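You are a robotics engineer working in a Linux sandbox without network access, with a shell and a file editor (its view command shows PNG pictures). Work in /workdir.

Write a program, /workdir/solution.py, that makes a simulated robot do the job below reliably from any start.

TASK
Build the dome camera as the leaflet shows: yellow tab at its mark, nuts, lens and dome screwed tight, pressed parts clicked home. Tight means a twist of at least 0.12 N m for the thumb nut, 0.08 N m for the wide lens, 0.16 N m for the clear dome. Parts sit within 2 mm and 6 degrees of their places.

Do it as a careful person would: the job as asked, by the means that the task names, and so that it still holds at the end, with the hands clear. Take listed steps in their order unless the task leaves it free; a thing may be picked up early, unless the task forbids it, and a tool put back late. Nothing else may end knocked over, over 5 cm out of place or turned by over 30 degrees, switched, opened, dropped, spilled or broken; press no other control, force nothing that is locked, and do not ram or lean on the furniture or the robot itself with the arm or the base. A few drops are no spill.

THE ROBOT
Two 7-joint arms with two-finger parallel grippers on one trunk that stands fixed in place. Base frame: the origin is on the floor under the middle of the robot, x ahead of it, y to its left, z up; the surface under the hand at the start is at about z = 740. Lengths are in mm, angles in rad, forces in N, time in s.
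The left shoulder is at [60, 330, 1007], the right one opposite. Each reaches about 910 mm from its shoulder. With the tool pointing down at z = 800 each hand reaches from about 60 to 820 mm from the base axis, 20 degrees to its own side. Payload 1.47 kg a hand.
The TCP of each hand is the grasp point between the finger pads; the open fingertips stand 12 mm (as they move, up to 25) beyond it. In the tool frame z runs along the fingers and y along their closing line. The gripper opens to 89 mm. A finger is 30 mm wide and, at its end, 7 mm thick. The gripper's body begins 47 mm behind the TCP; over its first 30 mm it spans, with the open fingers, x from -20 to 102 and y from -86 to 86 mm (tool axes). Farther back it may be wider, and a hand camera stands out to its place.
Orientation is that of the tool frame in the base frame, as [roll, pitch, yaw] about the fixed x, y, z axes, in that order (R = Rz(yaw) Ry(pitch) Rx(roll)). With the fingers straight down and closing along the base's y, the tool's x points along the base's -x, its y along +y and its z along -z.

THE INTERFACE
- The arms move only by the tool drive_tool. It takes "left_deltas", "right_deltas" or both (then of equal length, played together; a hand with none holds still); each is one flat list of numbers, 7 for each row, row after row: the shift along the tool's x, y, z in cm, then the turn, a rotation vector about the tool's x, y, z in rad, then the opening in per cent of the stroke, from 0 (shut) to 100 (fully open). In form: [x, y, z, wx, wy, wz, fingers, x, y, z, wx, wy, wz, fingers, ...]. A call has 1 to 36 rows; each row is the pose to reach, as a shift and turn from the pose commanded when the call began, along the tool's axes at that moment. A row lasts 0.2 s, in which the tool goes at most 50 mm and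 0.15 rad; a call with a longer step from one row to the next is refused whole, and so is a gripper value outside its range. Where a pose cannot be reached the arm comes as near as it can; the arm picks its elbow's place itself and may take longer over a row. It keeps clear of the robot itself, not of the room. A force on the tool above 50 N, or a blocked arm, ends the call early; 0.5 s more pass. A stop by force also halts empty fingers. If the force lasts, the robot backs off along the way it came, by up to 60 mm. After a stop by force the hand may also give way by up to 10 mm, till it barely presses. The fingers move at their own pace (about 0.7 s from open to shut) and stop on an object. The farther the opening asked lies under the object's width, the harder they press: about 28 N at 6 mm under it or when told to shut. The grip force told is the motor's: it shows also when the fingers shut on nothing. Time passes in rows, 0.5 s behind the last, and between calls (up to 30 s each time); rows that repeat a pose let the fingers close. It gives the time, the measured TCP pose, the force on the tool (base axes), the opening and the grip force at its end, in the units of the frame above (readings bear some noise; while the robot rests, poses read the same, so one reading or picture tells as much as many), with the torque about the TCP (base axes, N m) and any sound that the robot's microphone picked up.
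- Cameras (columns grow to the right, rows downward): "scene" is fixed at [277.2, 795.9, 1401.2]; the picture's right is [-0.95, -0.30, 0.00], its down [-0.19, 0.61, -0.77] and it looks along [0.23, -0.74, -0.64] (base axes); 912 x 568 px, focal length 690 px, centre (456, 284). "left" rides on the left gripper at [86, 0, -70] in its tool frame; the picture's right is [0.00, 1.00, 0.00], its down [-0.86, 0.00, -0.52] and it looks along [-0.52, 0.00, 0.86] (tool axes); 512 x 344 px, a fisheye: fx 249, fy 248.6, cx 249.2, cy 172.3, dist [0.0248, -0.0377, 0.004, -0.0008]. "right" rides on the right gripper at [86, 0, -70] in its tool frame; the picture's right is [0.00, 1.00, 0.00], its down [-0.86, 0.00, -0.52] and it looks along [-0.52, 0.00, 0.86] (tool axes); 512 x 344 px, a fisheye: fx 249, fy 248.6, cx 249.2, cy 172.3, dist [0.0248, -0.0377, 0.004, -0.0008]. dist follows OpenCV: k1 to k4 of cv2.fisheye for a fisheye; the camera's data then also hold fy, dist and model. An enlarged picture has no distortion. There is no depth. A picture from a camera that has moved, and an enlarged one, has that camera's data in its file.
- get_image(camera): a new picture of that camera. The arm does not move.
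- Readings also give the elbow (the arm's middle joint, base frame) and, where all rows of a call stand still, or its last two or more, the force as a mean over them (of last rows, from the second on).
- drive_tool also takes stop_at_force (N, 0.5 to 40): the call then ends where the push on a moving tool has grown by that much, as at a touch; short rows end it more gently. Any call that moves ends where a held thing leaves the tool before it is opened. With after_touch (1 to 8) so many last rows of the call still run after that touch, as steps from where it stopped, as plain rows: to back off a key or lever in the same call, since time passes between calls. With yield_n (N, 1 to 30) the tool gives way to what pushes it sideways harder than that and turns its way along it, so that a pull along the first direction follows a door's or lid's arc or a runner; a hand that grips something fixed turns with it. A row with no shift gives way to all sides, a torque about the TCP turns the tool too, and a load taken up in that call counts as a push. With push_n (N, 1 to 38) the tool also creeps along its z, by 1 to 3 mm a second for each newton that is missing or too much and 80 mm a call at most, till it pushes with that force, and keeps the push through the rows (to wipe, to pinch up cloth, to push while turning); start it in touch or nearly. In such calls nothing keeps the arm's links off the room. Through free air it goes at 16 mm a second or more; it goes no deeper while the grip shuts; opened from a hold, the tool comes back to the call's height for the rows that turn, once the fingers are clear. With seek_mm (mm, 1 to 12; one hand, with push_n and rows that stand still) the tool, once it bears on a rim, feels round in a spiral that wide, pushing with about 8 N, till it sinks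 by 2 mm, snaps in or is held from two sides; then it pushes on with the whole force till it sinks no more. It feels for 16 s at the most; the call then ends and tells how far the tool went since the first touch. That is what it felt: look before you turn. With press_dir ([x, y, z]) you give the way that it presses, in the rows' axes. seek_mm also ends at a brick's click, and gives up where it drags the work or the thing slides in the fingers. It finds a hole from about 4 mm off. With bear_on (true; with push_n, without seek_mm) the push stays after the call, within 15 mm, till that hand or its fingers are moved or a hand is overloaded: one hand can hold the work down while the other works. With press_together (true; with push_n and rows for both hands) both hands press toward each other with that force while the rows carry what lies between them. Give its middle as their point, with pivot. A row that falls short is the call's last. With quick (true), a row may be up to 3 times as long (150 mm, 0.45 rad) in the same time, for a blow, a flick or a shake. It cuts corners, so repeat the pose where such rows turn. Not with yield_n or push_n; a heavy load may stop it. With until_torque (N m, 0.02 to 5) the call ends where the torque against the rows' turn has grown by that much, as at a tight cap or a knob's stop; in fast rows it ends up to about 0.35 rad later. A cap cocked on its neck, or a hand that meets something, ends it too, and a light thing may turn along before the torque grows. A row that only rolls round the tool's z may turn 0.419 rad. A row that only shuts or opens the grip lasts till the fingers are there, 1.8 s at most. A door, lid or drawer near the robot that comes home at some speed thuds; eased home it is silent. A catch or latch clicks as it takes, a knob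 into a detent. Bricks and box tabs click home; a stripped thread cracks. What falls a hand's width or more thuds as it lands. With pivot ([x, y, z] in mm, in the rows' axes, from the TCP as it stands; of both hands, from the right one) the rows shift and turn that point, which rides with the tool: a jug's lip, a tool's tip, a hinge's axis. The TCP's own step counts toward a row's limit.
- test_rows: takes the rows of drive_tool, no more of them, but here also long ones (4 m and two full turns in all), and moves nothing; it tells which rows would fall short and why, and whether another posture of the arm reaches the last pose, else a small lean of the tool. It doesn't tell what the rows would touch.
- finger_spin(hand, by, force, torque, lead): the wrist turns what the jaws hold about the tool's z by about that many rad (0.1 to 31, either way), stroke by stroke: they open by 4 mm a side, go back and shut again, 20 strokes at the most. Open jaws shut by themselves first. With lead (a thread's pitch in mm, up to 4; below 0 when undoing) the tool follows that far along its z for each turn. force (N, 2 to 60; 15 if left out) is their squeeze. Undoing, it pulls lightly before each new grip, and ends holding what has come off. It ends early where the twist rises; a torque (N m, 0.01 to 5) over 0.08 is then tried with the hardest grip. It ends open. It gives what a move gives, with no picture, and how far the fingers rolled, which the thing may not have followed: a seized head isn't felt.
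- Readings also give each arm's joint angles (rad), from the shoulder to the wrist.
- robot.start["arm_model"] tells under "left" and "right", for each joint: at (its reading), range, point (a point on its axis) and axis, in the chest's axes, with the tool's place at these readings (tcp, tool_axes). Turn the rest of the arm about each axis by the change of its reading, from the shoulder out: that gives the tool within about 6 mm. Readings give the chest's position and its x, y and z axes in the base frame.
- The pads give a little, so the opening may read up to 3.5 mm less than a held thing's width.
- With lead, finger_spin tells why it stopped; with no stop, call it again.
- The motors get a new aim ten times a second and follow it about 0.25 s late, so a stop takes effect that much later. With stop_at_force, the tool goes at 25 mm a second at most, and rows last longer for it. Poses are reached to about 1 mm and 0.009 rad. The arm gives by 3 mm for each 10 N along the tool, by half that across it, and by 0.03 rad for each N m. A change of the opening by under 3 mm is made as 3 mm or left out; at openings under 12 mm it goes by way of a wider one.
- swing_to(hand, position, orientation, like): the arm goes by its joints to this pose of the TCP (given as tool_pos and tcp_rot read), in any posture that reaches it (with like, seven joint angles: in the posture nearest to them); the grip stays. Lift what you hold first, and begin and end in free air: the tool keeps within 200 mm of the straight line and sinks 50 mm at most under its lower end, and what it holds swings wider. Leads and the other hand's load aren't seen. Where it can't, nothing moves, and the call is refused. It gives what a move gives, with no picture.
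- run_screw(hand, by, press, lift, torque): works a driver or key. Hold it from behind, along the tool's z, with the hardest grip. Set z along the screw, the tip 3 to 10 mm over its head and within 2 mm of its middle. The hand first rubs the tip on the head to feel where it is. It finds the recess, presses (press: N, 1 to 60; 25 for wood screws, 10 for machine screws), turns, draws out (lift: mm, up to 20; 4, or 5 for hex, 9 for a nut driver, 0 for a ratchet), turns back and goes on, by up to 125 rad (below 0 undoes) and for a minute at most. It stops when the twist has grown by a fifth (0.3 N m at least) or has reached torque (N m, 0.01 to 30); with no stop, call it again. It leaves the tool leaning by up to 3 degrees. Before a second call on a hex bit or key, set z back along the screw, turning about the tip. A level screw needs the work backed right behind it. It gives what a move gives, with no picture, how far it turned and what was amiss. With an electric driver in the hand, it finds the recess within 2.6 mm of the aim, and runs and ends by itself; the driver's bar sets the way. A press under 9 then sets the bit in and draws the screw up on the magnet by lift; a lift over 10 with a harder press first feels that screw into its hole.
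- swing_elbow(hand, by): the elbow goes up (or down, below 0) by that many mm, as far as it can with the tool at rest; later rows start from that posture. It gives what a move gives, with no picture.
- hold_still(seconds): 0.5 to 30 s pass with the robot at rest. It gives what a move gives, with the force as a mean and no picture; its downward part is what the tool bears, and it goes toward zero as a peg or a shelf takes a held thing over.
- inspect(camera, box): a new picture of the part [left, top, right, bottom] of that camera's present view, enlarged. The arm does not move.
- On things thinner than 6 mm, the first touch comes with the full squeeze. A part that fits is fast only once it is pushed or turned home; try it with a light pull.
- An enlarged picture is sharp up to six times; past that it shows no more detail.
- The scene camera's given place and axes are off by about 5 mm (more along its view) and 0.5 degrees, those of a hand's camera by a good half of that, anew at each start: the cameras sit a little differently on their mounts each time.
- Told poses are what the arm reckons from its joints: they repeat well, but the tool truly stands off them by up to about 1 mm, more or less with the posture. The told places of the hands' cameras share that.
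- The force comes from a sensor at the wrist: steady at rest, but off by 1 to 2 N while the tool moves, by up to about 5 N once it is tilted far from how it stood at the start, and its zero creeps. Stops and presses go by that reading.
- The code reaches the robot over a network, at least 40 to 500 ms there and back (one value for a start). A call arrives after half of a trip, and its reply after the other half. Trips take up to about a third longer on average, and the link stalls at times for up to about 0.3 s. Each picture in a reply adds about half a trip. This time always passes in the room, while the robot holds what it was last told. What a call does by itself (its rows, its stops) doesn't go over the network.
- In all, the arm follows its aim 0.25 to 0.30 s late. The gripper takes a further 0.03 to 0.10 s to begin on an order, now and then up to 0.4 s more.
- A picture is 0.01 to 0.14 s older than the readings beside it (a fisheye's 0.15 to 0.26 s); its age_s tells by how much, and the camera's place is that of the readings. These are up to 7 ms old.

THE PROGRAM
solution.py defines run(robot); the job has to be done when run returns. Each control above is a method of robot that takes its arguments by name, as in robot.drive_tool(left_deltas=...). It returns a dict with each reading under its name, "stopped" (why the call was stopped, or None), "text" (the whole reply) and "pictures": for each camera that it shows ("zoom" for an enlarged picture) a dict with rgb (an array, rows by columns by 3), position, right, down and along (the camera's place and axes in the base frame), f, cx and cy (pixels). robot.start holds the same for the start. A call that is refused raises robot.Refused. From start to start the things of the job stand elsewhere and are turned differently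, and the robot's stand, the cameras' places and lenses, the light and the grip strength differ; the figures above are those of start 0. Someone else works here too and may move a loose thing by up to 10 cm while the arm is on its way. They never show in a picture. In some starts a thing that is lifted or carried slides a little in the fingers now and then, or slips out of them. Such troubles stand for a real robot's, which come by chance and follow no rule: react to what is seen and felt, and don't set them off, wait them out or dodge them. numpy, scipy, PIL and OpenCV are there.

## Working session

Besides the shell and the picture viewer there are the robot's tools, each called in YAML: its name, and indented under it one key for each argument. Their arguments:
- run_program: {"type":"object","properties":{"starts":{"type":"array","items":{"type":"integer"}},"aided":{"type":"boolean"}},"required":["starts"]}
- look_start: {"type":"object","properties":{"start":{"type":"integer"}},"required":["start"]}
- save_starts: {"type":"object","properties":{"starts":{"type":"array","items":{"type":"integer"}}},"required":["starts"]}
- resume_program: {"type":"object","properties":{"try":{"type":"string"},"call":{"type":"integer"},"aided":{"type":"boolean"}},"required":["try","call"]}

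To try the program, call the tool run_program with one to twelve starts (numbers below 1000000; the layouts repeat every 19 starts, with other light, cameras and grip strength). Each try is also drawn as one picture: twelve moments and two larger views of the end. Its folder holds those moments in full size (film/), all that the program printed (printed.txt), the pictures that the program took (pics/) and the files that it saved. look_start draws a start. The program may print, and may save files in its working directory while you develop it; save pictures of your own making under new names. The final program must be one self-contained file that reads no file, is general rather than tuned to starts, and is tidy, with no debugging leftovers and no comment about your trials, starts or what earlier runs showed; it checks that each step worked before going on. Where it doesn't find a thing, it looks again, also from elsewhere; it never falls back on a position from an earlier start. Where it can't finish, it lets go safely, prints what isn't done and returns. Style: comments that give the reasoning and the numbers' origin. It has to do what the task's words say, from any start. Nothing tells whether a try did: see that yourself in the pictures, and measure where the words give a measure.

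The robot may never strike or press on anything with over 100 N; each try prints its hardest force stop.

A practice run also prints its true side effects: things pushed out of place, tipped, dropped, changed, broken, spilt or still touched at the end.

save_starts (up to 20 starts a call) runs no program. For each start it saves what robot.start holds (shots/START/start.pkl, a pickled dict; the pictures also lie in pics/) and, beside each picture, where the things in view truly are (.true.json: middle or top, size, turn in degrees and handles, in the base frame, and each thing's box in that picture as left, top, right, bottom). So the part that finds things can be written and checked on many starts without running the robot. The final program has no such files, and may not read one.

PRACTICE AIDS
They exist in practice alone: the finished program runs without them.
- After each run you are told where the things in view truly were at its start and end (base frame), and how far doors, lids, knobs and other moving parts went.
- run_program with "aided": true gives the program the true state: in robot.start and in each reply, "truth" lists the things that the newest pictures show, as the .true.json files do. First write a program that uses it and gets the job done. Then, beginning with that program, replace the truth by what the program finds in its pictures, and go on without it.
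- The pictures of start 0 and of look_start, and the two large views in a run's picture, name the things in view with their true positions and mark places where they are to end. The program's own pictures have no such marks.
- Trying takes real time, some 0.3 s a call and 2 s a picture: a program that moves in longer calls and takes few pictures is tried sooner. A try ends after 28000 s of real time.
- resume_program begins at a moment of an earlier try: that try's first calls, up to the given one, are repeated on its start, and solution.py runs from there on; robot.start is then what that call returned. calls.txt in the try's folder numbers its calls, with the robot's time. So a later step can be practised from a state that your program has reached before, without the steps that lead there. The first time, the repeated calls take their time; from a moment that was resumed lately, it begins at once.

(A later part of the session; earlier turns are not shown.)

run_program:
  starts: [80,81,82,83,84,85,86,87,88,89,90,91]

```text
start 80: the program ran to its end; ended at 3189 s after 1453 calls; force stops 0; side effects: none; picture: runs/047_start80/film.png
truly, at the start (base frame, mm): camera base middle [632.0, -99.0, 752.0], turned -98.0 degrees; spacer sleeve middle [413.0, 284.0, 745.0], turned -43.0 degrees; spacer sleeve middle [490.0, 185.0, 753.0], turned -118.0 degrees; spacer sleeve middle [704.0, -9.0, 745.0], turned -177.0 degrees; round board middle [692.0, 223.0, 763.0], turned -129.0 degrees; drying capsule middle [551.0, 147.0, 755.0], turned 77.0 degrees; light seal middle [545.0, -224.0, 753.0], turned -143.0 degrees; dome liner middle [510.0, -120.0, 752.0], turned -29.0 degrees; thumb nut middle [490.0, -40.0, 746.0], turned -111.0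 degrees; thumb nut middle [627.0, 122.0, 754.0], turned 70.0 degrees; thumb nut middle [595.0, 193.0, 754.0], turned 0.0 degrees; microphone middle [602.0, -5.0, 747.0], turned 2.0 degrees; radio card middle [766.0, -164.0, 743.0], turned -75.0 degrees; night module middle [499.0, 248.0, 758.0], turned -97.0 degrees; infrared ring middle [467.0, -244.0, 755.0], turned -88.0 degrees; wide lens middle [477.0, -353.0, 754.0], turned -59.0 degrees
truly, at the end (base frame, mm): camera base middle [591.0, -60.0, 752.0], turned 98.0 degrees; spacer sleeve middle [554.0, -66.0, 749.0], turned 116.0 degrees; spacer sleeve middle [619.0, -87.0, 749.0], turned 50.0 degrees; spacer sleeve middle [611.0, -28.0, 749.0], turned 3.0 degrees; round board middle [592.0, -61.0, 770.0], turned 98.0 degrees; drying capsule middle [571.0, -31.0, 764.0], turned 85.0 degrees; light seal middle [592.0, -61.0, 798.0], turned -114.0 degrees; dome liner middle [591.0, -60.0, 793.0], turned -7.0 degrees; thumb nut middle [554.0, -66.0, 763.0], turned -137.0 degrees; thumb nut middle [610.0, -28.0, 763.0], turned 176.0 degrees; thumb nut middle [619.0, -87.0, 763.0], turned -7.0 degrees; microphone middle [579.0, -94.0, 764.0], turned 156.0 degrees; night module middle [592.0, -61.0, 791.0], turned 98.0 degrees; infrared ring middle [592.0, -61.0, 793.0], turned -64.0 degrees; wide lens middle [592.0, -61.0, 800.0], turned -8.0 degrees; camera shell middle [591.0, -60.0, 765.0], turned -36.0 degrees
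spacer sleeve: the fingers do not get round the part
microphone: the microphone is not where it was
infrared ring: the infrared ring is no longer in the hand
The dome camera is built.

start 81: the program ran to its end; ended at 2191 s after 1140 calls; force stops 0; side effects: none; picture: runs/047_start81/film.png
truly, at the start (base frame, mm): camera base middle [433.0, -72.0, 752.0], turned -170.0 degrees; spacer sleeve middle [576.0, -89.0, 745.0], turned -100.0 degrees; spacer sleeve middle [261.0, 314.0, 745.0], turned -31.0 degrees; spacer sleeve middle [251.0, 156.0, 745.0], turned 109.0 degrees; round board middle [490.0, 256.0, 763.0], turned -177.0 degrees; drying capsule middle [257.0, 274.0, 747.0], turned 20.0 degrees; light seal middle [567.0, -133.0, 745.0], turned -170.0 degrees; dome liner middle [315.0, -146.0, 752.0], turned -160.0 degrees; thumb nut middle [550.0, 3.0, 746.0], turned 125.0 degrees; thumb nut middle [424.0, 153.0, 754.0], turned -64.0 degrees; thumb nut middle [503.0, 176.0, 754.0], turned -162.0 degrees; microphone middle [420.0, 370.0, 747.0], turned 85.0 degrees; radio card middle [533.0, -47.0, 743.0], turned 125.0 degrees; night module middle [498.0, 95.0, 758.0], turned -54.0 degrees; infrared ring middle [359.0, -253.0, 755.0], turned 7.0 degrees; wide lens middle [240.0, -345.0, 746.0], turned 143.0 degrees
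truly, at the end (base frame, mm): camera base middle [444.0, -18.0, 752.0], turned 62.0 degrees; spacer sleeve middle [451.0, -56.0, 749.0], turned 129.0 degrees; spacer sleeve middle [479.0, -3.0, 749.0], turned -65.0 degrees; spacer sleeve middle [411.0, 0.0, 749.0], turned -25.0 degrees; round board middle [444.0, -18.0, 770.0], turned 61.0 degrees; drying capsule middle [444.0, 18.0, 764.0], turned 130.0 degrees; light seal middle [444.0, -18.0, 798.0], turned -163.0 degrees; dome liner middle [444.0, -17.0, 793.0], turned -160.0 degrees; thumb nut middle [410.0, 0.0, 763.0], turned -26.0 degrees; thumb nut middle [450.0, -55.0, 763.0], turned -93.0 degrees; thumb nut middle [478.0, -2.0, 763.0], turned -89.0 degrees; microphone middle [414.0, -38.0, 764.0], turned 27.0 degrees; radio card middle [475.0, -35.0, 764.0], turned -118.0 degrees; night module middle [444.0, -18.0, 791.0], turned 62.0 degrees; infrared ring middle [444.0, -18.0, 793.0], turned 25.0 degrees; wide lens middle [444.0, -18.0, 800.0], turned -92.0 degrees
clear dome: the holding hand finds no hold
The dome camera is built.

start 82: the program ran to its end; ended at 2480 s after 1232 calls; force stops 0; side effects: none; picture: runs/047_start82/film.png
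truly, at the start (base frame, mm): camera base middle [534.0, -89.0, 752.0], turned 177.0 degrees; spacer sleeve middle [518.0, 0.0, 745.0], turned 58.0 degrees; spacer sleeve middle [663.0, 19.0, 745.0], turned 41.0 degrees; spacer sleeve middle [671.0, -24.0, 745.0], turned 150.0 degrees; round board middle [687.0, 245.0, 763.0], turned -166.0 degrees; drying capsule middle [480.0, 237.0, 747.0], turned 78.0 degrees; light seal middle [595.0, -400.0, 753.0], turned 18.0 degrees; dome liner middle [681.0, -213.0, 760.0], turned 127.0 degrees; thumb nut middle [562.0, 121.0, 754.0], turned -85.0 degrees; thumb nut middle [584.0, 194.0, 754.0], turned 17.0 degrees; thumb nut middle [541.0, 291.0, 754.0], turned -65.0 degrees; microphone middle [507.0, 158.0, 755.0], turned -4.0 degrees; radio card middle [727.0, -86.0, 743.0], turned 51.0 degrees; night module middle [778.0, -91.0, 750.0], turned 70.0 degrees; infrared ring middle [598.0, -322.0, 755.0], turned -87.0 degrees; wide lens middle [468.0, -296.0, 746.0], turned -141.0 degrees
truly, at the end (base frame, mm): camera base middle [520.0, -76.0, 752.0], turned 57.0 degrees; spacer sleeve middle [489.0, -55.0, 749.0], turned -86.0 degrees; spacer sleeve middle [524.0, -114.0, 749.0], turned -87.0 degrees; spacer sleeve middle [557.0, -64.0, 749.0], turned 34.0 degrees; round board middle [520.0, -76.0, 770.0], turned 56.0 degrees; drying capsule middle [524.0, -40.0, 764.0], turned 44.0 degrees; light seal middle [520.0, -76.0, 798.0], turned 61.0 degrees; dome liner middle [520.0, -75.0, 793.0], turned 151.0 degrees; thumb nut middle [488.0, -55.0, 763.0], turned -71.0 degrees; thumb nut middle [523.0, -114.0, 763.0], turned -25.0 degrees; thumb nut middle [556.0, -64.0, 763.0], turned -13.0 degrees; microphone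 middle [489.0, -93.0, 764.0], turned -113.0 degrees; infrared ring middle [520.0, -76.0, 793.0], turned -70.0 degrees; wide lens middle [520.0, -76.0, 800.0], turned -171.0 degrees; camera shell middle [520.0, -76.0, 765.0], turned 163.0 degrees; clear dome middle [520.0, -76.0, 800.0], turned 14.0 degrees
spacer sleeve: the fingers do not get round the part
infrared ring: the infrared ring has slid in the fingers
The dome camera is built.

start 83: the program ran to its end; ended at 2515 s after 1106 calls; force stops 0; side effects: none; picture: runs/047_start83/film.png
truly, at the start (base frame, mm): camera base middle [518.0, 3.0, 752.0], turned 91.0 degrees; spacer sleeve middle [475.0, 91.0, 745.0], turned -41.0 degrees; spacer sleeve middle [367.0, 284.0, 753.0], turned -95.0 degrees; spacer sleeve middle [489.0, 225.0, 753.0], turned -20.0 degrees; round board middle [529.0, 312.0, 763.0], turned -108.0 degrees; drying capsule middle [656.0, 455.0, 747.0], turned 62.0 degrees; light seal middle [474.0, -307.0, 753.0], turned 165.0 degrees; dome liner middle [307.0, -135.0, 752.0], turned -111.0 degrees; thumb nut middle [427.0, 230.0, 754.0], turned -128.0 degrees; thumb nut middle [433.0, 281.0, 754.0], turned 135.0 degrees; thumb nut middle [417.0, 324.0, 754.0], turned 65.0 degrees; microphone middle [440.0, 476.0, 747.0], turned 122.0 degrees; radio card middle [321.0, 111.0, 743.0], turned 145.0 degrees; night module middle [370.0, 7.0, 750.0], turned -56.0 degrees; infrared ring middle [457.0, -159.0, 755.0], turned -178.0 degrees; wide lens middle [428.0, -235.0, 754.0], turned -91.0 degrees
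truly, at the end (base frame, mm): camera base middle [515.0, 28.0, 752.0], turned 89.0 degrees; spacer sleeve middle [539.0, -2.0, 749.0], turned -62.0 degrees; spacer sleeve middle [540.0, 58.0, 749.0], turned -8.0 degrees; spacer sleeve middle [478.0, 28.0, 749.0], turned -45.0 degrees; round board middle [516.0, 27.0, 770.0], turned 89.0 degrees; drying capsule middle [500.0, 59.0, 764.0], turned 28.0 degrees; light seal middle [515.0, 27.0, 798.0], turned -146.0 degrees; dome liner middle [515.0, 28.0, 793.0], turned -113.0 degrees; thumb nut middle [539.0, 57.0, 763.0], turned -36.0 degrees; thumb nut middle [477.0, 28.0, 763.0], turned 6.0 degrees; thumb nut middle [538.0, -3.0, 763.0], turned 37.0 degrees; microphone middle [498.0, -4.0, 764.0], turned 70.0 degrees; radio card middle [552.0, 27.0, 764.0], turned -90.0 degrees; night module middle [516.0, 27.0, 791.0], turned 89.0 degrees; infrared ring middle [516.0, 27.0, 793.0], turned -162.0 degrees; wide lens middle [516.0, 27.0, 800.0], turned -73.0 degrees
spacer sleeve: the left hand was stopped on its way: stopped in row 14 (left hand): the held thing left the tool; the commanded pose is now the measured one
The dome camera is built.

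start 84: the program ran to its end; ended at 2892 s after 1512 calls; force stops 0; side effects: none; picture: runs/047_start84/film.png
truly, at the start (base frame, mm): camera base middle [626.0, 67.0, 752.0], turned 149.0 degrees; spacer sleeve middle [470.0, 444.0, 753.0], turned -157.0 degrees; spacer sleeve middle [581.0, 290.0, 753.0], turned 162.0 degrees; spacer sleeve middle [659.0, 216.0, 753.0], turned 126.0 degrees; round board middle [672.0, 385.0, 763.0], turned 154.0 degrees; drying capsule middle [807.0, 284.0, 747.0], turned 113.0 degrees; light seal middle [446.0, 22.0, 745.0], turned 46.0 degrees; dome liner middle [512.0, -226.0, 760.0], turned 71.0 degrees; thumb nut middle [607.0, 258.0, 754.0], turned -13.0 degrees; thumb nut middle [541.0, 330.0, 754.0], turned -178.0 degrees; thumb nut middle [534.0, 450.0, 754.0], turned -6.0 degrees; microphone middle [502.0, 250.0, 755.0], turned 147.0 degrees; radio card middle [412.0, 390.0, 743.0], turned 91.0 degrees; night module middle [699.0, 273.0, 758.0], turned 119.0 degrees; infrared ring middle [471.0, 100.0, 747.0], turned 89.0 degrees; wide lens middle [509.0, -139.0, 754.0], turned -64.0 degrees
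truly, at the end (base frame, mm): camera base middle [577.0, 44.0, 752.0], turned 118.0 degrees; spacer sleeve middle [584.0, 82.0, 749.0], turned 138.0 degrees; spacer sleeve middle [544.0, 27.0, 749.0], turned 95.0 degrees; round board middle [577.0, 44.0, 770.0], turned 118.0 degrees; drying capsule middle [548.0, 65.0, 764.0], turned 82.0 degrees; light seal middle [577.0, 44.0, 798.0], turned 60.0 degrees; dome liner middle [512.0, -226.0, 760.0], turned 70.0 degrees; thumb nut middle [611.0, 29.0, 763.0], turned -10.0 degrees; thumb nut middle [543.0, 26.0, 763.0], turned 56.0 degrees; thumb nut middle [583.0, 82.0, 763.0], turned -69.0 degrees; microphone middle [577.0, 8.0, 764.0], turned 145.0 degrees; radio card middle [609.0, 61.0, 764.0], turned -62.0 degrees; night module middle [577.0, 44.0, 791.0], turned 120.0 degrees; infrared ring middle [577.0, 44.0, 793.0], turned 86.0 degrees; wide lens middle [577.0, 44.0, 800.0], turned -51.0 degrees; camera shell middle [580.0, 45.0, 775.0], turned -127.0 degrees
spacer sleeve: the left hand was stopped on its way: stopped in row 18 (left hand): the held thing left the tool; the commanded pose is now the measured one
housing: the right hand was stopped on its way: stopped in row 5 (right hand): the held thing left the tool; the commanded pose is now the measured one
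housing: the base with its board is not to be seen
housing: the base with its board is not to be seen
housing: the base with its board is not to be seen
housing: the base with its board is not to be seen
housing: the base with its board is not to be seen
Not done: housing, dome liner, clear dome

start 85: the program ran to its end; ended at 2003 s after 1037 calls; force stops 0; side effects: none; picture: runs/047_start85/film.png
truly, at the start (base frame, mm): camera base middle [506.0, -92.0, 752.0], turned -176.0 degrees; spacer sleeve middle [326.0, -123.0, 745.0], turned -116.0 degrees; spacer sleeve middle [548.0, 317.0, 745.0], turned -74.0 degrees; spacer sleeve middle [418.0, 203.0, 753.0], turned -123.0 degrees; round board middle [559.0, 159.0, 763.0], turned -142.0 degrees; drying capsule middle [410.0, 249.0, 755.0], turned -134.0 degrees; light seal middle [322.0, -478.0, 745.0], turned -77.0 degrees; dome liner middle [524.0, -302.0, 760.0], turned 31.0 degrees; thumb nut middle [527.0, 13.0, 754.0], turned -173.0 degrees; thumb nut middle [444.0, 103.0, 754.0], turned 11.0 degrees; thumb nut middle [429.0, 162.0, 754.0], turned 154.0 degrees; microphone middle [388.0, -73.0, 747.0], turned -22.0 degrees; radio card middle [607.0, 13.0, 751.0], turned 95.0 degrees; night module middle [659.0, -104.0, 750.0], turned 64.0 degrees; infrared ring middle [333.0, -319.0, 747.0], turned -97.0 degrees; wide lens middle [398.0, -420.0, 754.0], turned -20.0 degrees
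truly, at the end (base frame, mm): camera base middle [515.0, -109.0, 752.0], turned 13.0 degrees; spacer sleeve middle [507.0, -72.0, 749.0], turned 65.0 degrees; spacer sleeve middle [550.0, -126.0, 749.0], turned 37.0 degrees; round board middle [515.0, -109.0, 770.0], turned 12.0 degrees; drying capsule middle [543.0, -86.0, 764.0], turned -8.0 degrees; light seal middle [515.0, -109.0, 798.0], turned -49.0 degrees; dome liner middle [515.0, -109.0, 793.0], turned 56.0 degrees; thumb nut middle [550.0, -125.0, 763.0], turned -163.0 degrees; thumb nut middle [507.0, -72.0, 763.0], turned -122.0 degrees; thumb nut middle [491.0, -138.0, 763.0], turned 77.0 degrees; microphone middle [480.0, -99.0, 764.0], turned -8.0 degrees; radio card middle [523.0, -144.0, 764.0], turned -168.0 degrees; infrared ring middle [515.0, -109.0, 793.0], turned -59.0 degrees; wide lens middle [515.0, -109.0, 800.0], turned -31.0 degrees; camera shell middle [515.0, -109.0, 765.0], turned -55.0 degrees; clear dome middle [515.0, -109.0, 800.0], turned -53.0 degrees
The dome camera is built.

start 86: the program ran to its end; ended at 2551 s after 1250 calls; force stops 1, the hardest at 50 N; side effects: none; picture: runs/047_start86/film.png
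truly, at the start (base frame, mm): camera base middle [551.0, 21.0, 752.0], turned -74.0 degrees; spacer sleeve middle [630.0, 123.0, 745.0], turned -90.0 degrees; spacer sleeve middle [421.0, 126.0, 745.0], turned 108.0 degrees; spacer sleeve middle [420.0, 61.0, 745.0], turned -102.0 degrees; round board middle [539.0, 406.0, 763.0], turned -43.0 degrees; drying capsule middle [398.0, 236.0, 755.0], turned 21.0 degrees; light seal middle [305.0, -174.0, 745.0], turned -150.0 degrees; dome liner middle [492.0, -163.0, 760.0], turned -112.0 degrees; thumb nut middle [492.0, 235.0, 754.0], turned 116.0 degrees; thumb nut middle [496.0, 297.0, 754.0], turned 120.0 degrees; thumb nut middle [431.0, 344.0, 754.0], turned -160.0 degrees; microphone middle [375.0, 454.0, 755.0], turned -79.0 degrees; radio card middle [357.0, 90.0, 743.0], turned 121.0 degrees; night module middle [531.0, 214.0, 758.0], turned -77.0 degrees; infrared ring middle [433.0, 6.0, 747.0], turned 82.0 degrees; wide lens middle [378.0, -210.0, 754.0], turned -178.0 degrees
truly, at the end (base frame, mm): camera base middle [533.0, 61.0, 752.0], turned 102.0 degrees; spacer sleeve middle [562.0, 37.0, 749.0], turned 71.0 degrees; spacer sleeve middle [496.0, 54.0, 749.0], turned -74.0 degrees; spacer sleeve middle [550.0, 96.0, 749.0], turned 80.0 degrees; round board middle [533.0, 62.0, 770.0], turned 102.0 degrees; drying capsule middle [510.0, 89.0, 764.0], turned 32.0 degrees; light seal middle [534.0, 62.0, 798.0], turned -168.0 degrees; dome liner middle [533.0, 61.0, 793.0], turned -86.0 degrees; thumb nut middle [562.0, 37.0, 763.0], turned 114.0 degrees; thumb nut middle [550.0, 95.0, 763.0], turned -151.0 degrees; thumb nut middle [496.0, 54.0, 763.0], turned 62.0 degrees; microphone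 middle [524.0, 27.0, 764.0], turned -111.0 degrees; radio card middle [568.0, 69.0, 764.0], turned -79.0 degrees; night module middle [533.0, 62.0, 791.0], turned 101.0 degrees; infrared ring middle [533.0, 62.0, 793.0], turned 93.0 degrees; wide lens middle [533.0, 62.0, 800.0], turned 179.0 degrees
thumb nut: the hands are in each other's way
thumb nut: the base with its board is not where it was
radio card: the right hand was stopped on its way: stopped in row 6 (right hand): the held thing left the tool; the commanded pose is now the measured one
The dome camera is built.

start 87: the program ran to its end; ended at 2474 s after 1067 calls; force stops 0; side effects: none; picture: runs/047_start87/film.png
truly, at the start (base frame, mm): camera base middle [511.0, 86.0, 752.0], turned 7.0 degrees; spacer sleeve middle [305.0, 269.0, 745.0], turned 15.0 degrees; spacer sleeve middle [423.0, 130.0, 745.0], turned -21.0 degrees; spacer sleeve middle [433.0, 551.0, 745.0], turned 158.0 degrees; round board middle [549.0, 360.0, 763.0], turned -156.0 degrees; drying capsule middle [441.0, 304.0, 755.0], turned 149.0 degrees; light seal middle [325.0, -202.0, 745.0], turned -136.0 degrees; dome liner middle [522.0, -84.0, 760.0], turned -25.0 degrees; thumb nut middle [519.0, 175.0, 746.0], turned -151.0 degrees; thumb nut middle [415.0, 267.0, 754.0], turned 75.0 degrees; thumb nut middle [428.0, 372.0, 754.0], turned -161.0 degrees; microphone middle [312.0, 435.0, 747.0], turned 42.0 degrees; radio card middle [490.0, 446.0, 751.0], turned -166.0 degrees; night module middle [488.0, 232.0, 758.0], turned -70.0 degrees; infrared ring middle [345.0, 89.0, 747.0], turned -43.0 degrees; wide lens middle [387.0, -139.0, 754.0], turned -6.0 degrees
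truly, at the end (base frame, mm): camera base middle [514.0, 92.0, 752.0], turned 76.0 degrees; spacer sleeve middle [545.0, 115.0, 749.0], turned 71.0 degrees; spacer sleeve middle [530.0, 58.0, 749.0], turned 43.0 degrees; spacer sleeve middle [478.0, 102.0, 749.0], turned 174.0 degrees; round board middle [515.0, 92.0, 770.0], turned 75.0 degrees; drying capsule middle [506.0, 127.0, 764.0], turned 136.0 degrees; light seal middle [515.0, 92.0, 798.0], turned -89.0 degrees; dome liner middle [514.0, 92.0, 793.0], turned -24.0 degrees; thumb nut middle [544.0, 115.0, 763.0], turned 100.0 degrees; thumb nut middle [478.0, 102.0, 763.0], turned -84.0 degrees; thumb nut middle [530.0, 57.0, 763.0], turned 156.0 degrees; microphone middle [490.0, 65.0, 764.0], turned -2.0 degrees; radio card middle [549.0, 83.0, 764.0], turned -104.0 degrees; night module middle [515.0, 92.0, 791.0], turned 76.0 degrees; infrared ring middle [515.0, 92.0, 793.0], turned -45.0 degrees; wide lens middle [515.0, 92.0, 800.0], turned -15.0 degrees
night module: the night module is turned another way than it seemed
night module: the night module is not where it was
night module: the night module is turned another way than it seemed
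The dome camera is built.

start 88: the program ran to its end; ended at 2412 s after 1142 calls; force stops 0; side effects: none; picture: runs/047_start88/film.png
truly, at the start (base frame, mm): camera base middle [603.0, 25.0, 752.0], turned -179.0 degrees; spacer sleeve middle [469.0, -1.0, 745.0], turned -84.0 degrees; spacer sleeve middle [467.0, 267.0, 745.0], turned -120.0 degrees; spacer sleeve middle [598.0, 312.0, 753.0], turned 168.0 degrees; round board middle [767.0, 242.0, 763.0], turned -157.0 degrees; drying capsule middle [579.0, 246.0, 755.0], turned 101.0 degrees; light seal middle [544.0, -425.0, 753.0], turned -39.0 degrees; dome liner middle [535.0, -90.0, 752.0], turned -2.0 degrees; thumb nut middle [674.0, 169.0, 754.0], turned -163.0 degrees; thumb nut middle [657.0, 200.0, 754.0], turned -91.0 degrees; thumb nut middle [634.0, 303.0, 754.0], turned -144.0 degrees; microphone middle [576.0, 203.0, 755.0], turned 86.0 degrees; radio card middle [542.0, 366.0, 751.0], turned -80.0 degrees; night module middle [472.0, 223.0, 750.0], turned 170.0 degrees; infrared ring middle [464.0, -153.0, 747.0], turned -86.0 degrees; wide lens middle [566.0, -318.0, 754.0], turned -88.0 degrees
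truly, at the end (base frame, mm): camera base middle [580.0, 26.0, 752.0], turned 107.0 degrees; spacer sleeve middle [595.0, 61.0, 749.0], turned -147.0 degrees; spacer sleeve middle [612.0, 4.0, 749.0], turned 149.0 degrees; spacer sleeve middle [545.0, 15.0, 749.0], turned 55.0 degrees; round board middle [581.0, 25.0, 770.0], turned 107.0 degrees; drying capsule middle [556.0, 51.0, 764.0], turned 102.0 degrees; light seal middle [581.0, 25.0, 798.0], turned 108.0 degrees; dome liner middle [581.0, 25.0, 793.0], turned 14.0 degrees; thumb nut middle [611.0, 4.0, 763.0], turned 169.0 degrees; thumb nut middle [594.0, 61.0, 763.0], turned 17.0 degrees; thumb nut middle [544.0, 15.0, 763.0], turned 94.0 degrees; microphone middle [574.0, -10.0, 764.0], turned 89.0 degrees; radio card middle [616.0, 36.0, 764.0], turned -74.0 degrees; night module middle [581.0, 25.0, 791.0], turned 106.0 degrees; infrared ring middle [581.0, 25.0, 793.0], turned -72.0 degrees; wide lens middle [581.0, 25.0, 800.0], turned -77.0 degrees
spacer sleeve: the fingers do not get round the part
The dome camera is built.

start 89: the program ran to its end; ended at 2155 s after 1166 calls; force stops 0; side effects: none; picture: runs/047_start89/film.png
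truly, at the start (base frame, mm): camera base middle [553.0, -65.0, 752.0], turned 101.0 degrees; spacer sleeve middle [585.0, 297.0, 753.0], turned -9.0 degrees; spacer sleeve middle [368.0, 407.0, 745.0], turned 21.0 degrees; spacer sleeve middle [355.0, -87.0, 745.0], turned -57.0 degrees; round board middle [506.0, 283.0, 763.0], turned -103.0 degrees; drying capsule middle [422.0, 284.0, 755.0], turned 164.0 degrees; light seal middle [304.0, -345.0, 745.0], turned -22.0 degrees; dome liner middle [395.0, -364.0, 760.0], turned 98.0 degrees; thumb nut middle [470.0, 48.0, 746.0], turned -146.0 degrees; thumb nut middle [409.0, 218.0, 754.0], turned 113.0 degrees; thumb nut middle [425.0, 255.0, 754.0], turned -92.0 degrees; microphone middle [414.0, 58.0, 747.0], turned -70.0 degrees; radio card middle [357.0, 49.0, 743.0], turned -41.0 degrees; night module middle [444.0, 175.0, 758.0], turned 154.0 degrees; infrared ring middle [316.0, -196.0, 747.0], turned 83.0 degrees; wide lens middle [403.0, -295.0, 754.0], turned -89.0 degrees
truly, at the end (base frame, mm): camera base middle [561.0, -30.0, 752.0], turned 2.0 degrees; spacer sleeve middle [532.0, -55.0, 749.0], turned -138.0 degrees; spacer sleeve middle [592.0, -53.0, 749.0], turned -125.0 degrees; spacer sleeve middle [560.0, 7.0, 749.0], turned -142.0 degrees; round board middle [560.0, -30.0, 770.0], turned 2.0 degrees; drying capsule middle [592.0, -13.0, 764.0], turned 166.0 degrees; light seal middle [560.0, -31.0, 798.0], turned -42.0 degrees; dome liner middle [560.0, -30.0, 793.0], turned 144.0 degrees; thumb nut middle [559.0, 8.0, 763.0], turned 22.0 degrees; thumb nut middle [591.0, -52.0, 763.0], turned 111.0 degrees; thumb nut middle [532.0, -55.0, 763.0], turned -58.0 degrees; microphone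 middle [528.0, -15.0, 764.0], turned -37.0 degrees; radio card middle [562.0, -66.0, 764.0], turned -178.0 degrees; night module middle [560.0, -30.0, 791.0], turned 2.0 degrees; infrared ring middle [560.0, -30.0, 793.0], turned 97.0 degrees; wide lens middle [560.0, -30.0, 800.0], turned -59.0 degrees
thumb nut: the base with its board is not where it was
The dome camera is built.

start 90: the program ran to its end; ended at 3716 s after 1847 calls; force stops 0; side effects: none; picture: runs/047_start90/film.png
truly, at the start (base frame, mm): camera base middle [661.0, -18.0, 752.0], turned -95.0 degrees; spacer sleeve middle [371.0, 351.0, 745.0], turned 87.0 degrees; spacer sleeve middle [449.0, 321.0, 753.0], turned -27.0 degrees; spacer sleeve middle [468.0, -9.0, 745.0], turned -54.0 degrees; round board middle [618.0, 309.0, 763.0], turned -73.0 degrees; drying capsule middle [503.0, 246.0, 755.0], turned -79.0 degrees; light seal middle [481.0, -391.0, 753.0], turned 4.0 degrees; dome liner middle [491.0, -175.0, 760.0], turned 149.0 degrees; thumb nut middle [439.0, 66.0, 746.0], turned -104.0 degrees; thumb nut middle [527.0, 173.0, 754.0], turned 89.0 degrees; thumb nut middle [512.0, 289.0, 754.0], turned 18.0 degrees; microphone middle [518.0, 131.0, 755.0], turned -153.0 degrees; radio card middle [511.0, -19.0, 743.0], turned 83.0 degrees; night module middle [677.0, 184.0, 758.0], turned 11.0 degrees; infrared ring middle [398.0, -415.0, 747.0], turned -37.0 degrees; wide lens middle [492.0, -316.0, 754.0], turned -26.0 degrees
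truly, at the end (base frame, mm): camera base middle [638.0, -4.0, 752.0], turned 96.0 degrees; spacer sleeve middle [623.0, -39.0, 749.0], turned 85.0 degrees; spacer sleeve middle [600.0, -8.0, 749.0], turned 141.0 degrees; spacer sleeve middle [664.0, -32.0, 749.0], turned 131.0 degrees; round board middle [638.0, -3.0, 770.0], turned 96.0 degrees; drying capsule middle [617.0, 27.0, 763.0], turned -89.0 degrees; light seal middle [481.0, -391.0, 753.0], turned 4.0 degrees; dome liner middle [491.0, -175.0, 760.0], turned 149.0 degrees; thumb nut middle [664.0, -31.0, 763.0], turned -57.0 degrees; thumb nut middle [645.0, -32.0, 764.0], turned -174.0 degrees; thumb nut middle [658.0, 28.0, 762.0], turned 75.0 degrees; microphone middle [624.0, -37.0, 764.0], turned -41.0 degrees; radio card middle [673.0, 1.0, 764.0], turned -84.0 degrees; night module middle [638.0, -3.0, 791.0], turned 97.0 degrees; infrared ring middle [398.0, -415.0, 747.0], turned -37.0 degrees; wide lens middle [492.0, -316.0, 754.0], turned -26.0 degrees
spacer sleeve: the spacer sleeve is no longer in the hand
spacer sleeve: no spacer sleeve is to be seen
spacer sleeve: the fingers do not get round the part
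thumb nut: the base with its board is not where it was
thumb nut: the fingers do not get round the part
thumb nut: the fingers do not get round the part
thumb nut: the fingers do not get round the part
thumb nut: the fingers do not get round the part
thumb nut: the fingers do not get round the part
thumb nut: the holding hand finds no hold
thumb nut: the fingers do not get round the part
thumb nut: the fingers do not get round the part
night module: the yellow tab is not at its mark
night module: the fingers do not get round the part
Not done: thumb nut, infrared ring, wide lens, light seal, housing, dome liner, clear dome

start 91: the program ran to its end; ended at 1853 s after 747 calls; force stops 0; side effects: none; picture: runs/047_start91/film.png
truly, at the start (base frame, mm): camera base middle [593.0, -78.0, 752.0], turned 0.0 degrees; spacer sleeve middle [660.0, 76.0, 745.0], turned 130.0 degrees; spacer sleeve middle [463.0, -60.0, 745.0], turned 30.0 degrees; spacer sleeve middle [324.0, -41.0, 745.0], turned 8.0 degrees; round board middle [553.0, 235.0, 763.0], turned -70.0 degrees; drying capsule middle [474.0, 104.0, 755.0], turned -148.0 degrees; light seal middle [379.0, -171.0, 745.0], turned 0.0 degrees; dome liner middle [402.0, -29.0, 752.0], turned -140.0 degrees; thumb nut middle [454.0, -102.0, 746.0], turned -146.0 degrees; thumb nut middle [524.0, 146.0, 754.0], turned 149.0 degrees; thumb nut middle [449.0, 212.0, 754.0], turned -52.0 degrees; microphone middle [307.0, 229.0, 747.0], turned -94.0 degrees; radio card middle [425.0, 298.0, 751.0], turned -36.0 degrees; night module middle [600.0, 131.0, 758.0], turned -17.0 degrees; infrared ring middle [409.0, -321.0, 755.0], turned 173.0 degrees; wide lens middle [330.0, -291.0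, 746.0], turned 37.0 degrees
truly, at the end (base frame, mm): camera base middle [559.0, -52.0, 752.0], turned 1.0 degrees; spacer sleeve middle [530.0, -75.0, 749.0], turned 123.0 degrees; spacer sleeve middle [524.0, -49.0, 749.0], turned 71.0 degrees; spacer sleeve middle [558.0, -14.0, 749.0], turned -3.0 degrees; round board middle [553.0, 235.0, 763.0], turned -70.0 degrees; drying capsule middle [474.0, 104.0, 755.0], turned -148.0 degrees; light seal middle [379.0, -171.0, 745.0], turned 0.0 degrees; dome liner middle [402.0, -29.0, 752.0], turned -140.0 degrees; thumb nut middle [454.0, -102.0, 746.0], turned -146.0 degrees; thumb nut middle [524.0, 146.0, 754.0], turned 149.0 degrees; thumb nut middle [449.0, 212.0, 754.0], turned -52.0 degrees; microphone middle [307.0, 229.0, 747.0], turned -94.0 degrees; radio card middle [425.0, 298.0, 751.0], turned -36.0 degrees; night module middle [600.0, 131.0, 758.0], turned -17.0 degrees; infrared ring middle [409.0, -321.0, 755.0], turned 173.0 degrees; wide lens middle [330.0, -291.0, 746.0], turned 37.0 degrees
spacer sleeve: the left hand was stopped on its way: stopped in row 9 (left hand): the held thing left the tool; the commanded pose is now the measured one
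spacer sleeve: the fingers do not get round the part
spacer sleeve: no spacer sleeve is to be seen
spacer sleeve: no spacer sleeve is to be seen
spacer sleeve: no spacer sleeve is to be seen
spacer sleeve: no spacer sleeve is to be seen
spacer sleeve: no spacer sleeve is to be seen
spacer sleeve: no spacer sleeve is to be seen
Not done: spacer sleeve, board, thumb nut, thumb nut, thumb nut, radio card, drying capsule, microphone, night module, infrared ring, wide lens, light seal, housing, dome liner, clear dome
```

```bash
cd /workdir && wc -l src/*.py && ls && cat mk.sh && cat xcfg.py && cat tr.py
```

```text
    12 src/a_head.py
   351 src/b_geom.py
   181 src/c_shapes.py
   341 src/d_hand.py
   251 src/e_find.py
   249 src/f_bench.py
   662 src/g_job.py
  2047 total
__pycache__
ba.py
dev.py
e1.py
e10.py
e11.py
e12.py
e13.py
e14.py
e15.py
e16.py
e17.py
e18.py
e19.py
e2.py
e20.py
e3.py
e4.py
e5.py
e6.py
e7.py
e8.py
e9.py
ed.py
hunt0.py
last.py
lib.py
mk.sh
mock.py
mock2.py
mont.py
p1.py
p2.py
pics
pr.py
rd.py
res.sh
runs
shots
solution.py
src
start0
sv.py
t1.py
t10.py
t11.py
t12.py
t13.py
t14.py
t15.py
t16.py
t17.py
t18.py
t19.py
t2.py
t20.py
t21.py
t22.py
t23.py
t24.py
t25.py
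t26.py
t27.py
t28.py
t29.py
t3.py
t30.py
t31.py
t32.py
t33.py
t34.py
t35.py
t36.py
t37.py
t38.py
t39.py
t4.py
t40.py
t41.py
t42.py
t43.py
t44.py
t45.py
t46.py
t47.py
t48.py
t49.py
t5.py
t50.py
t6.py
t7.py
t8.py
t9.py
tmp
tools.py
tr.py
tv.py
tw.py
xcfg.py
xdev.py
xexp.py
xlog.py
xres.py
#!/bin/sh
cd /workdir
cat src/[a-y]*.py "$@" > /workdir/solution.py
python3 -m py_compile solution.py
def _build(self):
    lost=True; undone=[]
    for step in STEPS:
        clicks=self.link.clicks; self.bench.drops=[]
        for k in range(6):
            if _S['clock']>3600: return undone+STEPS[STEPS.index(step):]
            try:
                if lost: self.survey(step.kind)
                if lost and k and step not in self.bench.fitted: self.recover(step)
                lost=False
                self.do(step,clicks); break
            except Trouble as trouble:
                print(f"{step.kind.name}: {trouble}"); self.withdraw()
                if 'tight' in str(trouble) and k: undone.append(step); break
                lost=not isinstance(trouble,ChangeOfPlan)
        else:
            undone.append(step)
            if step.kind in (SLEEVE,BOARD,MODULE,IR_RING,HOUSING) and step not in self.bench.fitted: return undone+STEPS[STEPS.index(step)+1:]
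    return undone
Builder.build=_build
import sys,re
def load(run,s): return open(f'runs/{run}_start{s}/trace.txt').read().split('\n')
def short(l):
    l=re.sub(r'\s+',' ',l).replace('[ ','[').replace(' ]',']').replace('base with its board','deck').replace('base with its housing','shell').replace('out of reach, approached as far as the arm can','OOR').replace('array(','').replace('np.float64','')
    return l.strip()
if __name__=='__main__':
    run,s=sys.argv[1:3]; L=load(run,s); a=sys.argv[3]
    if a.isdigit():
        b=int(sys.argv[4]); pat=sys.argv[5] if len(sys.argv)>5 else None
        for l in L:
            m=re.match(r' *(\d+) ',l)
            if m and int(a)<=int(m[1])<=b and not re.search(r'LOWER|= lower',l) and not (pat and re.search(pat,l)): print(short(l)[:230])
    else:
        n=int(sys.argv[4]); k=int(sys.argv[5]) if len(sys.argv)>5 else 1
        idx=[i for i,l in enumerate(L) if re.search(a,l)]
        for i in idx[:k]:
            for l in L[max(0,i-n):i+1]: print(short(l)[:250])
            print('--')
```

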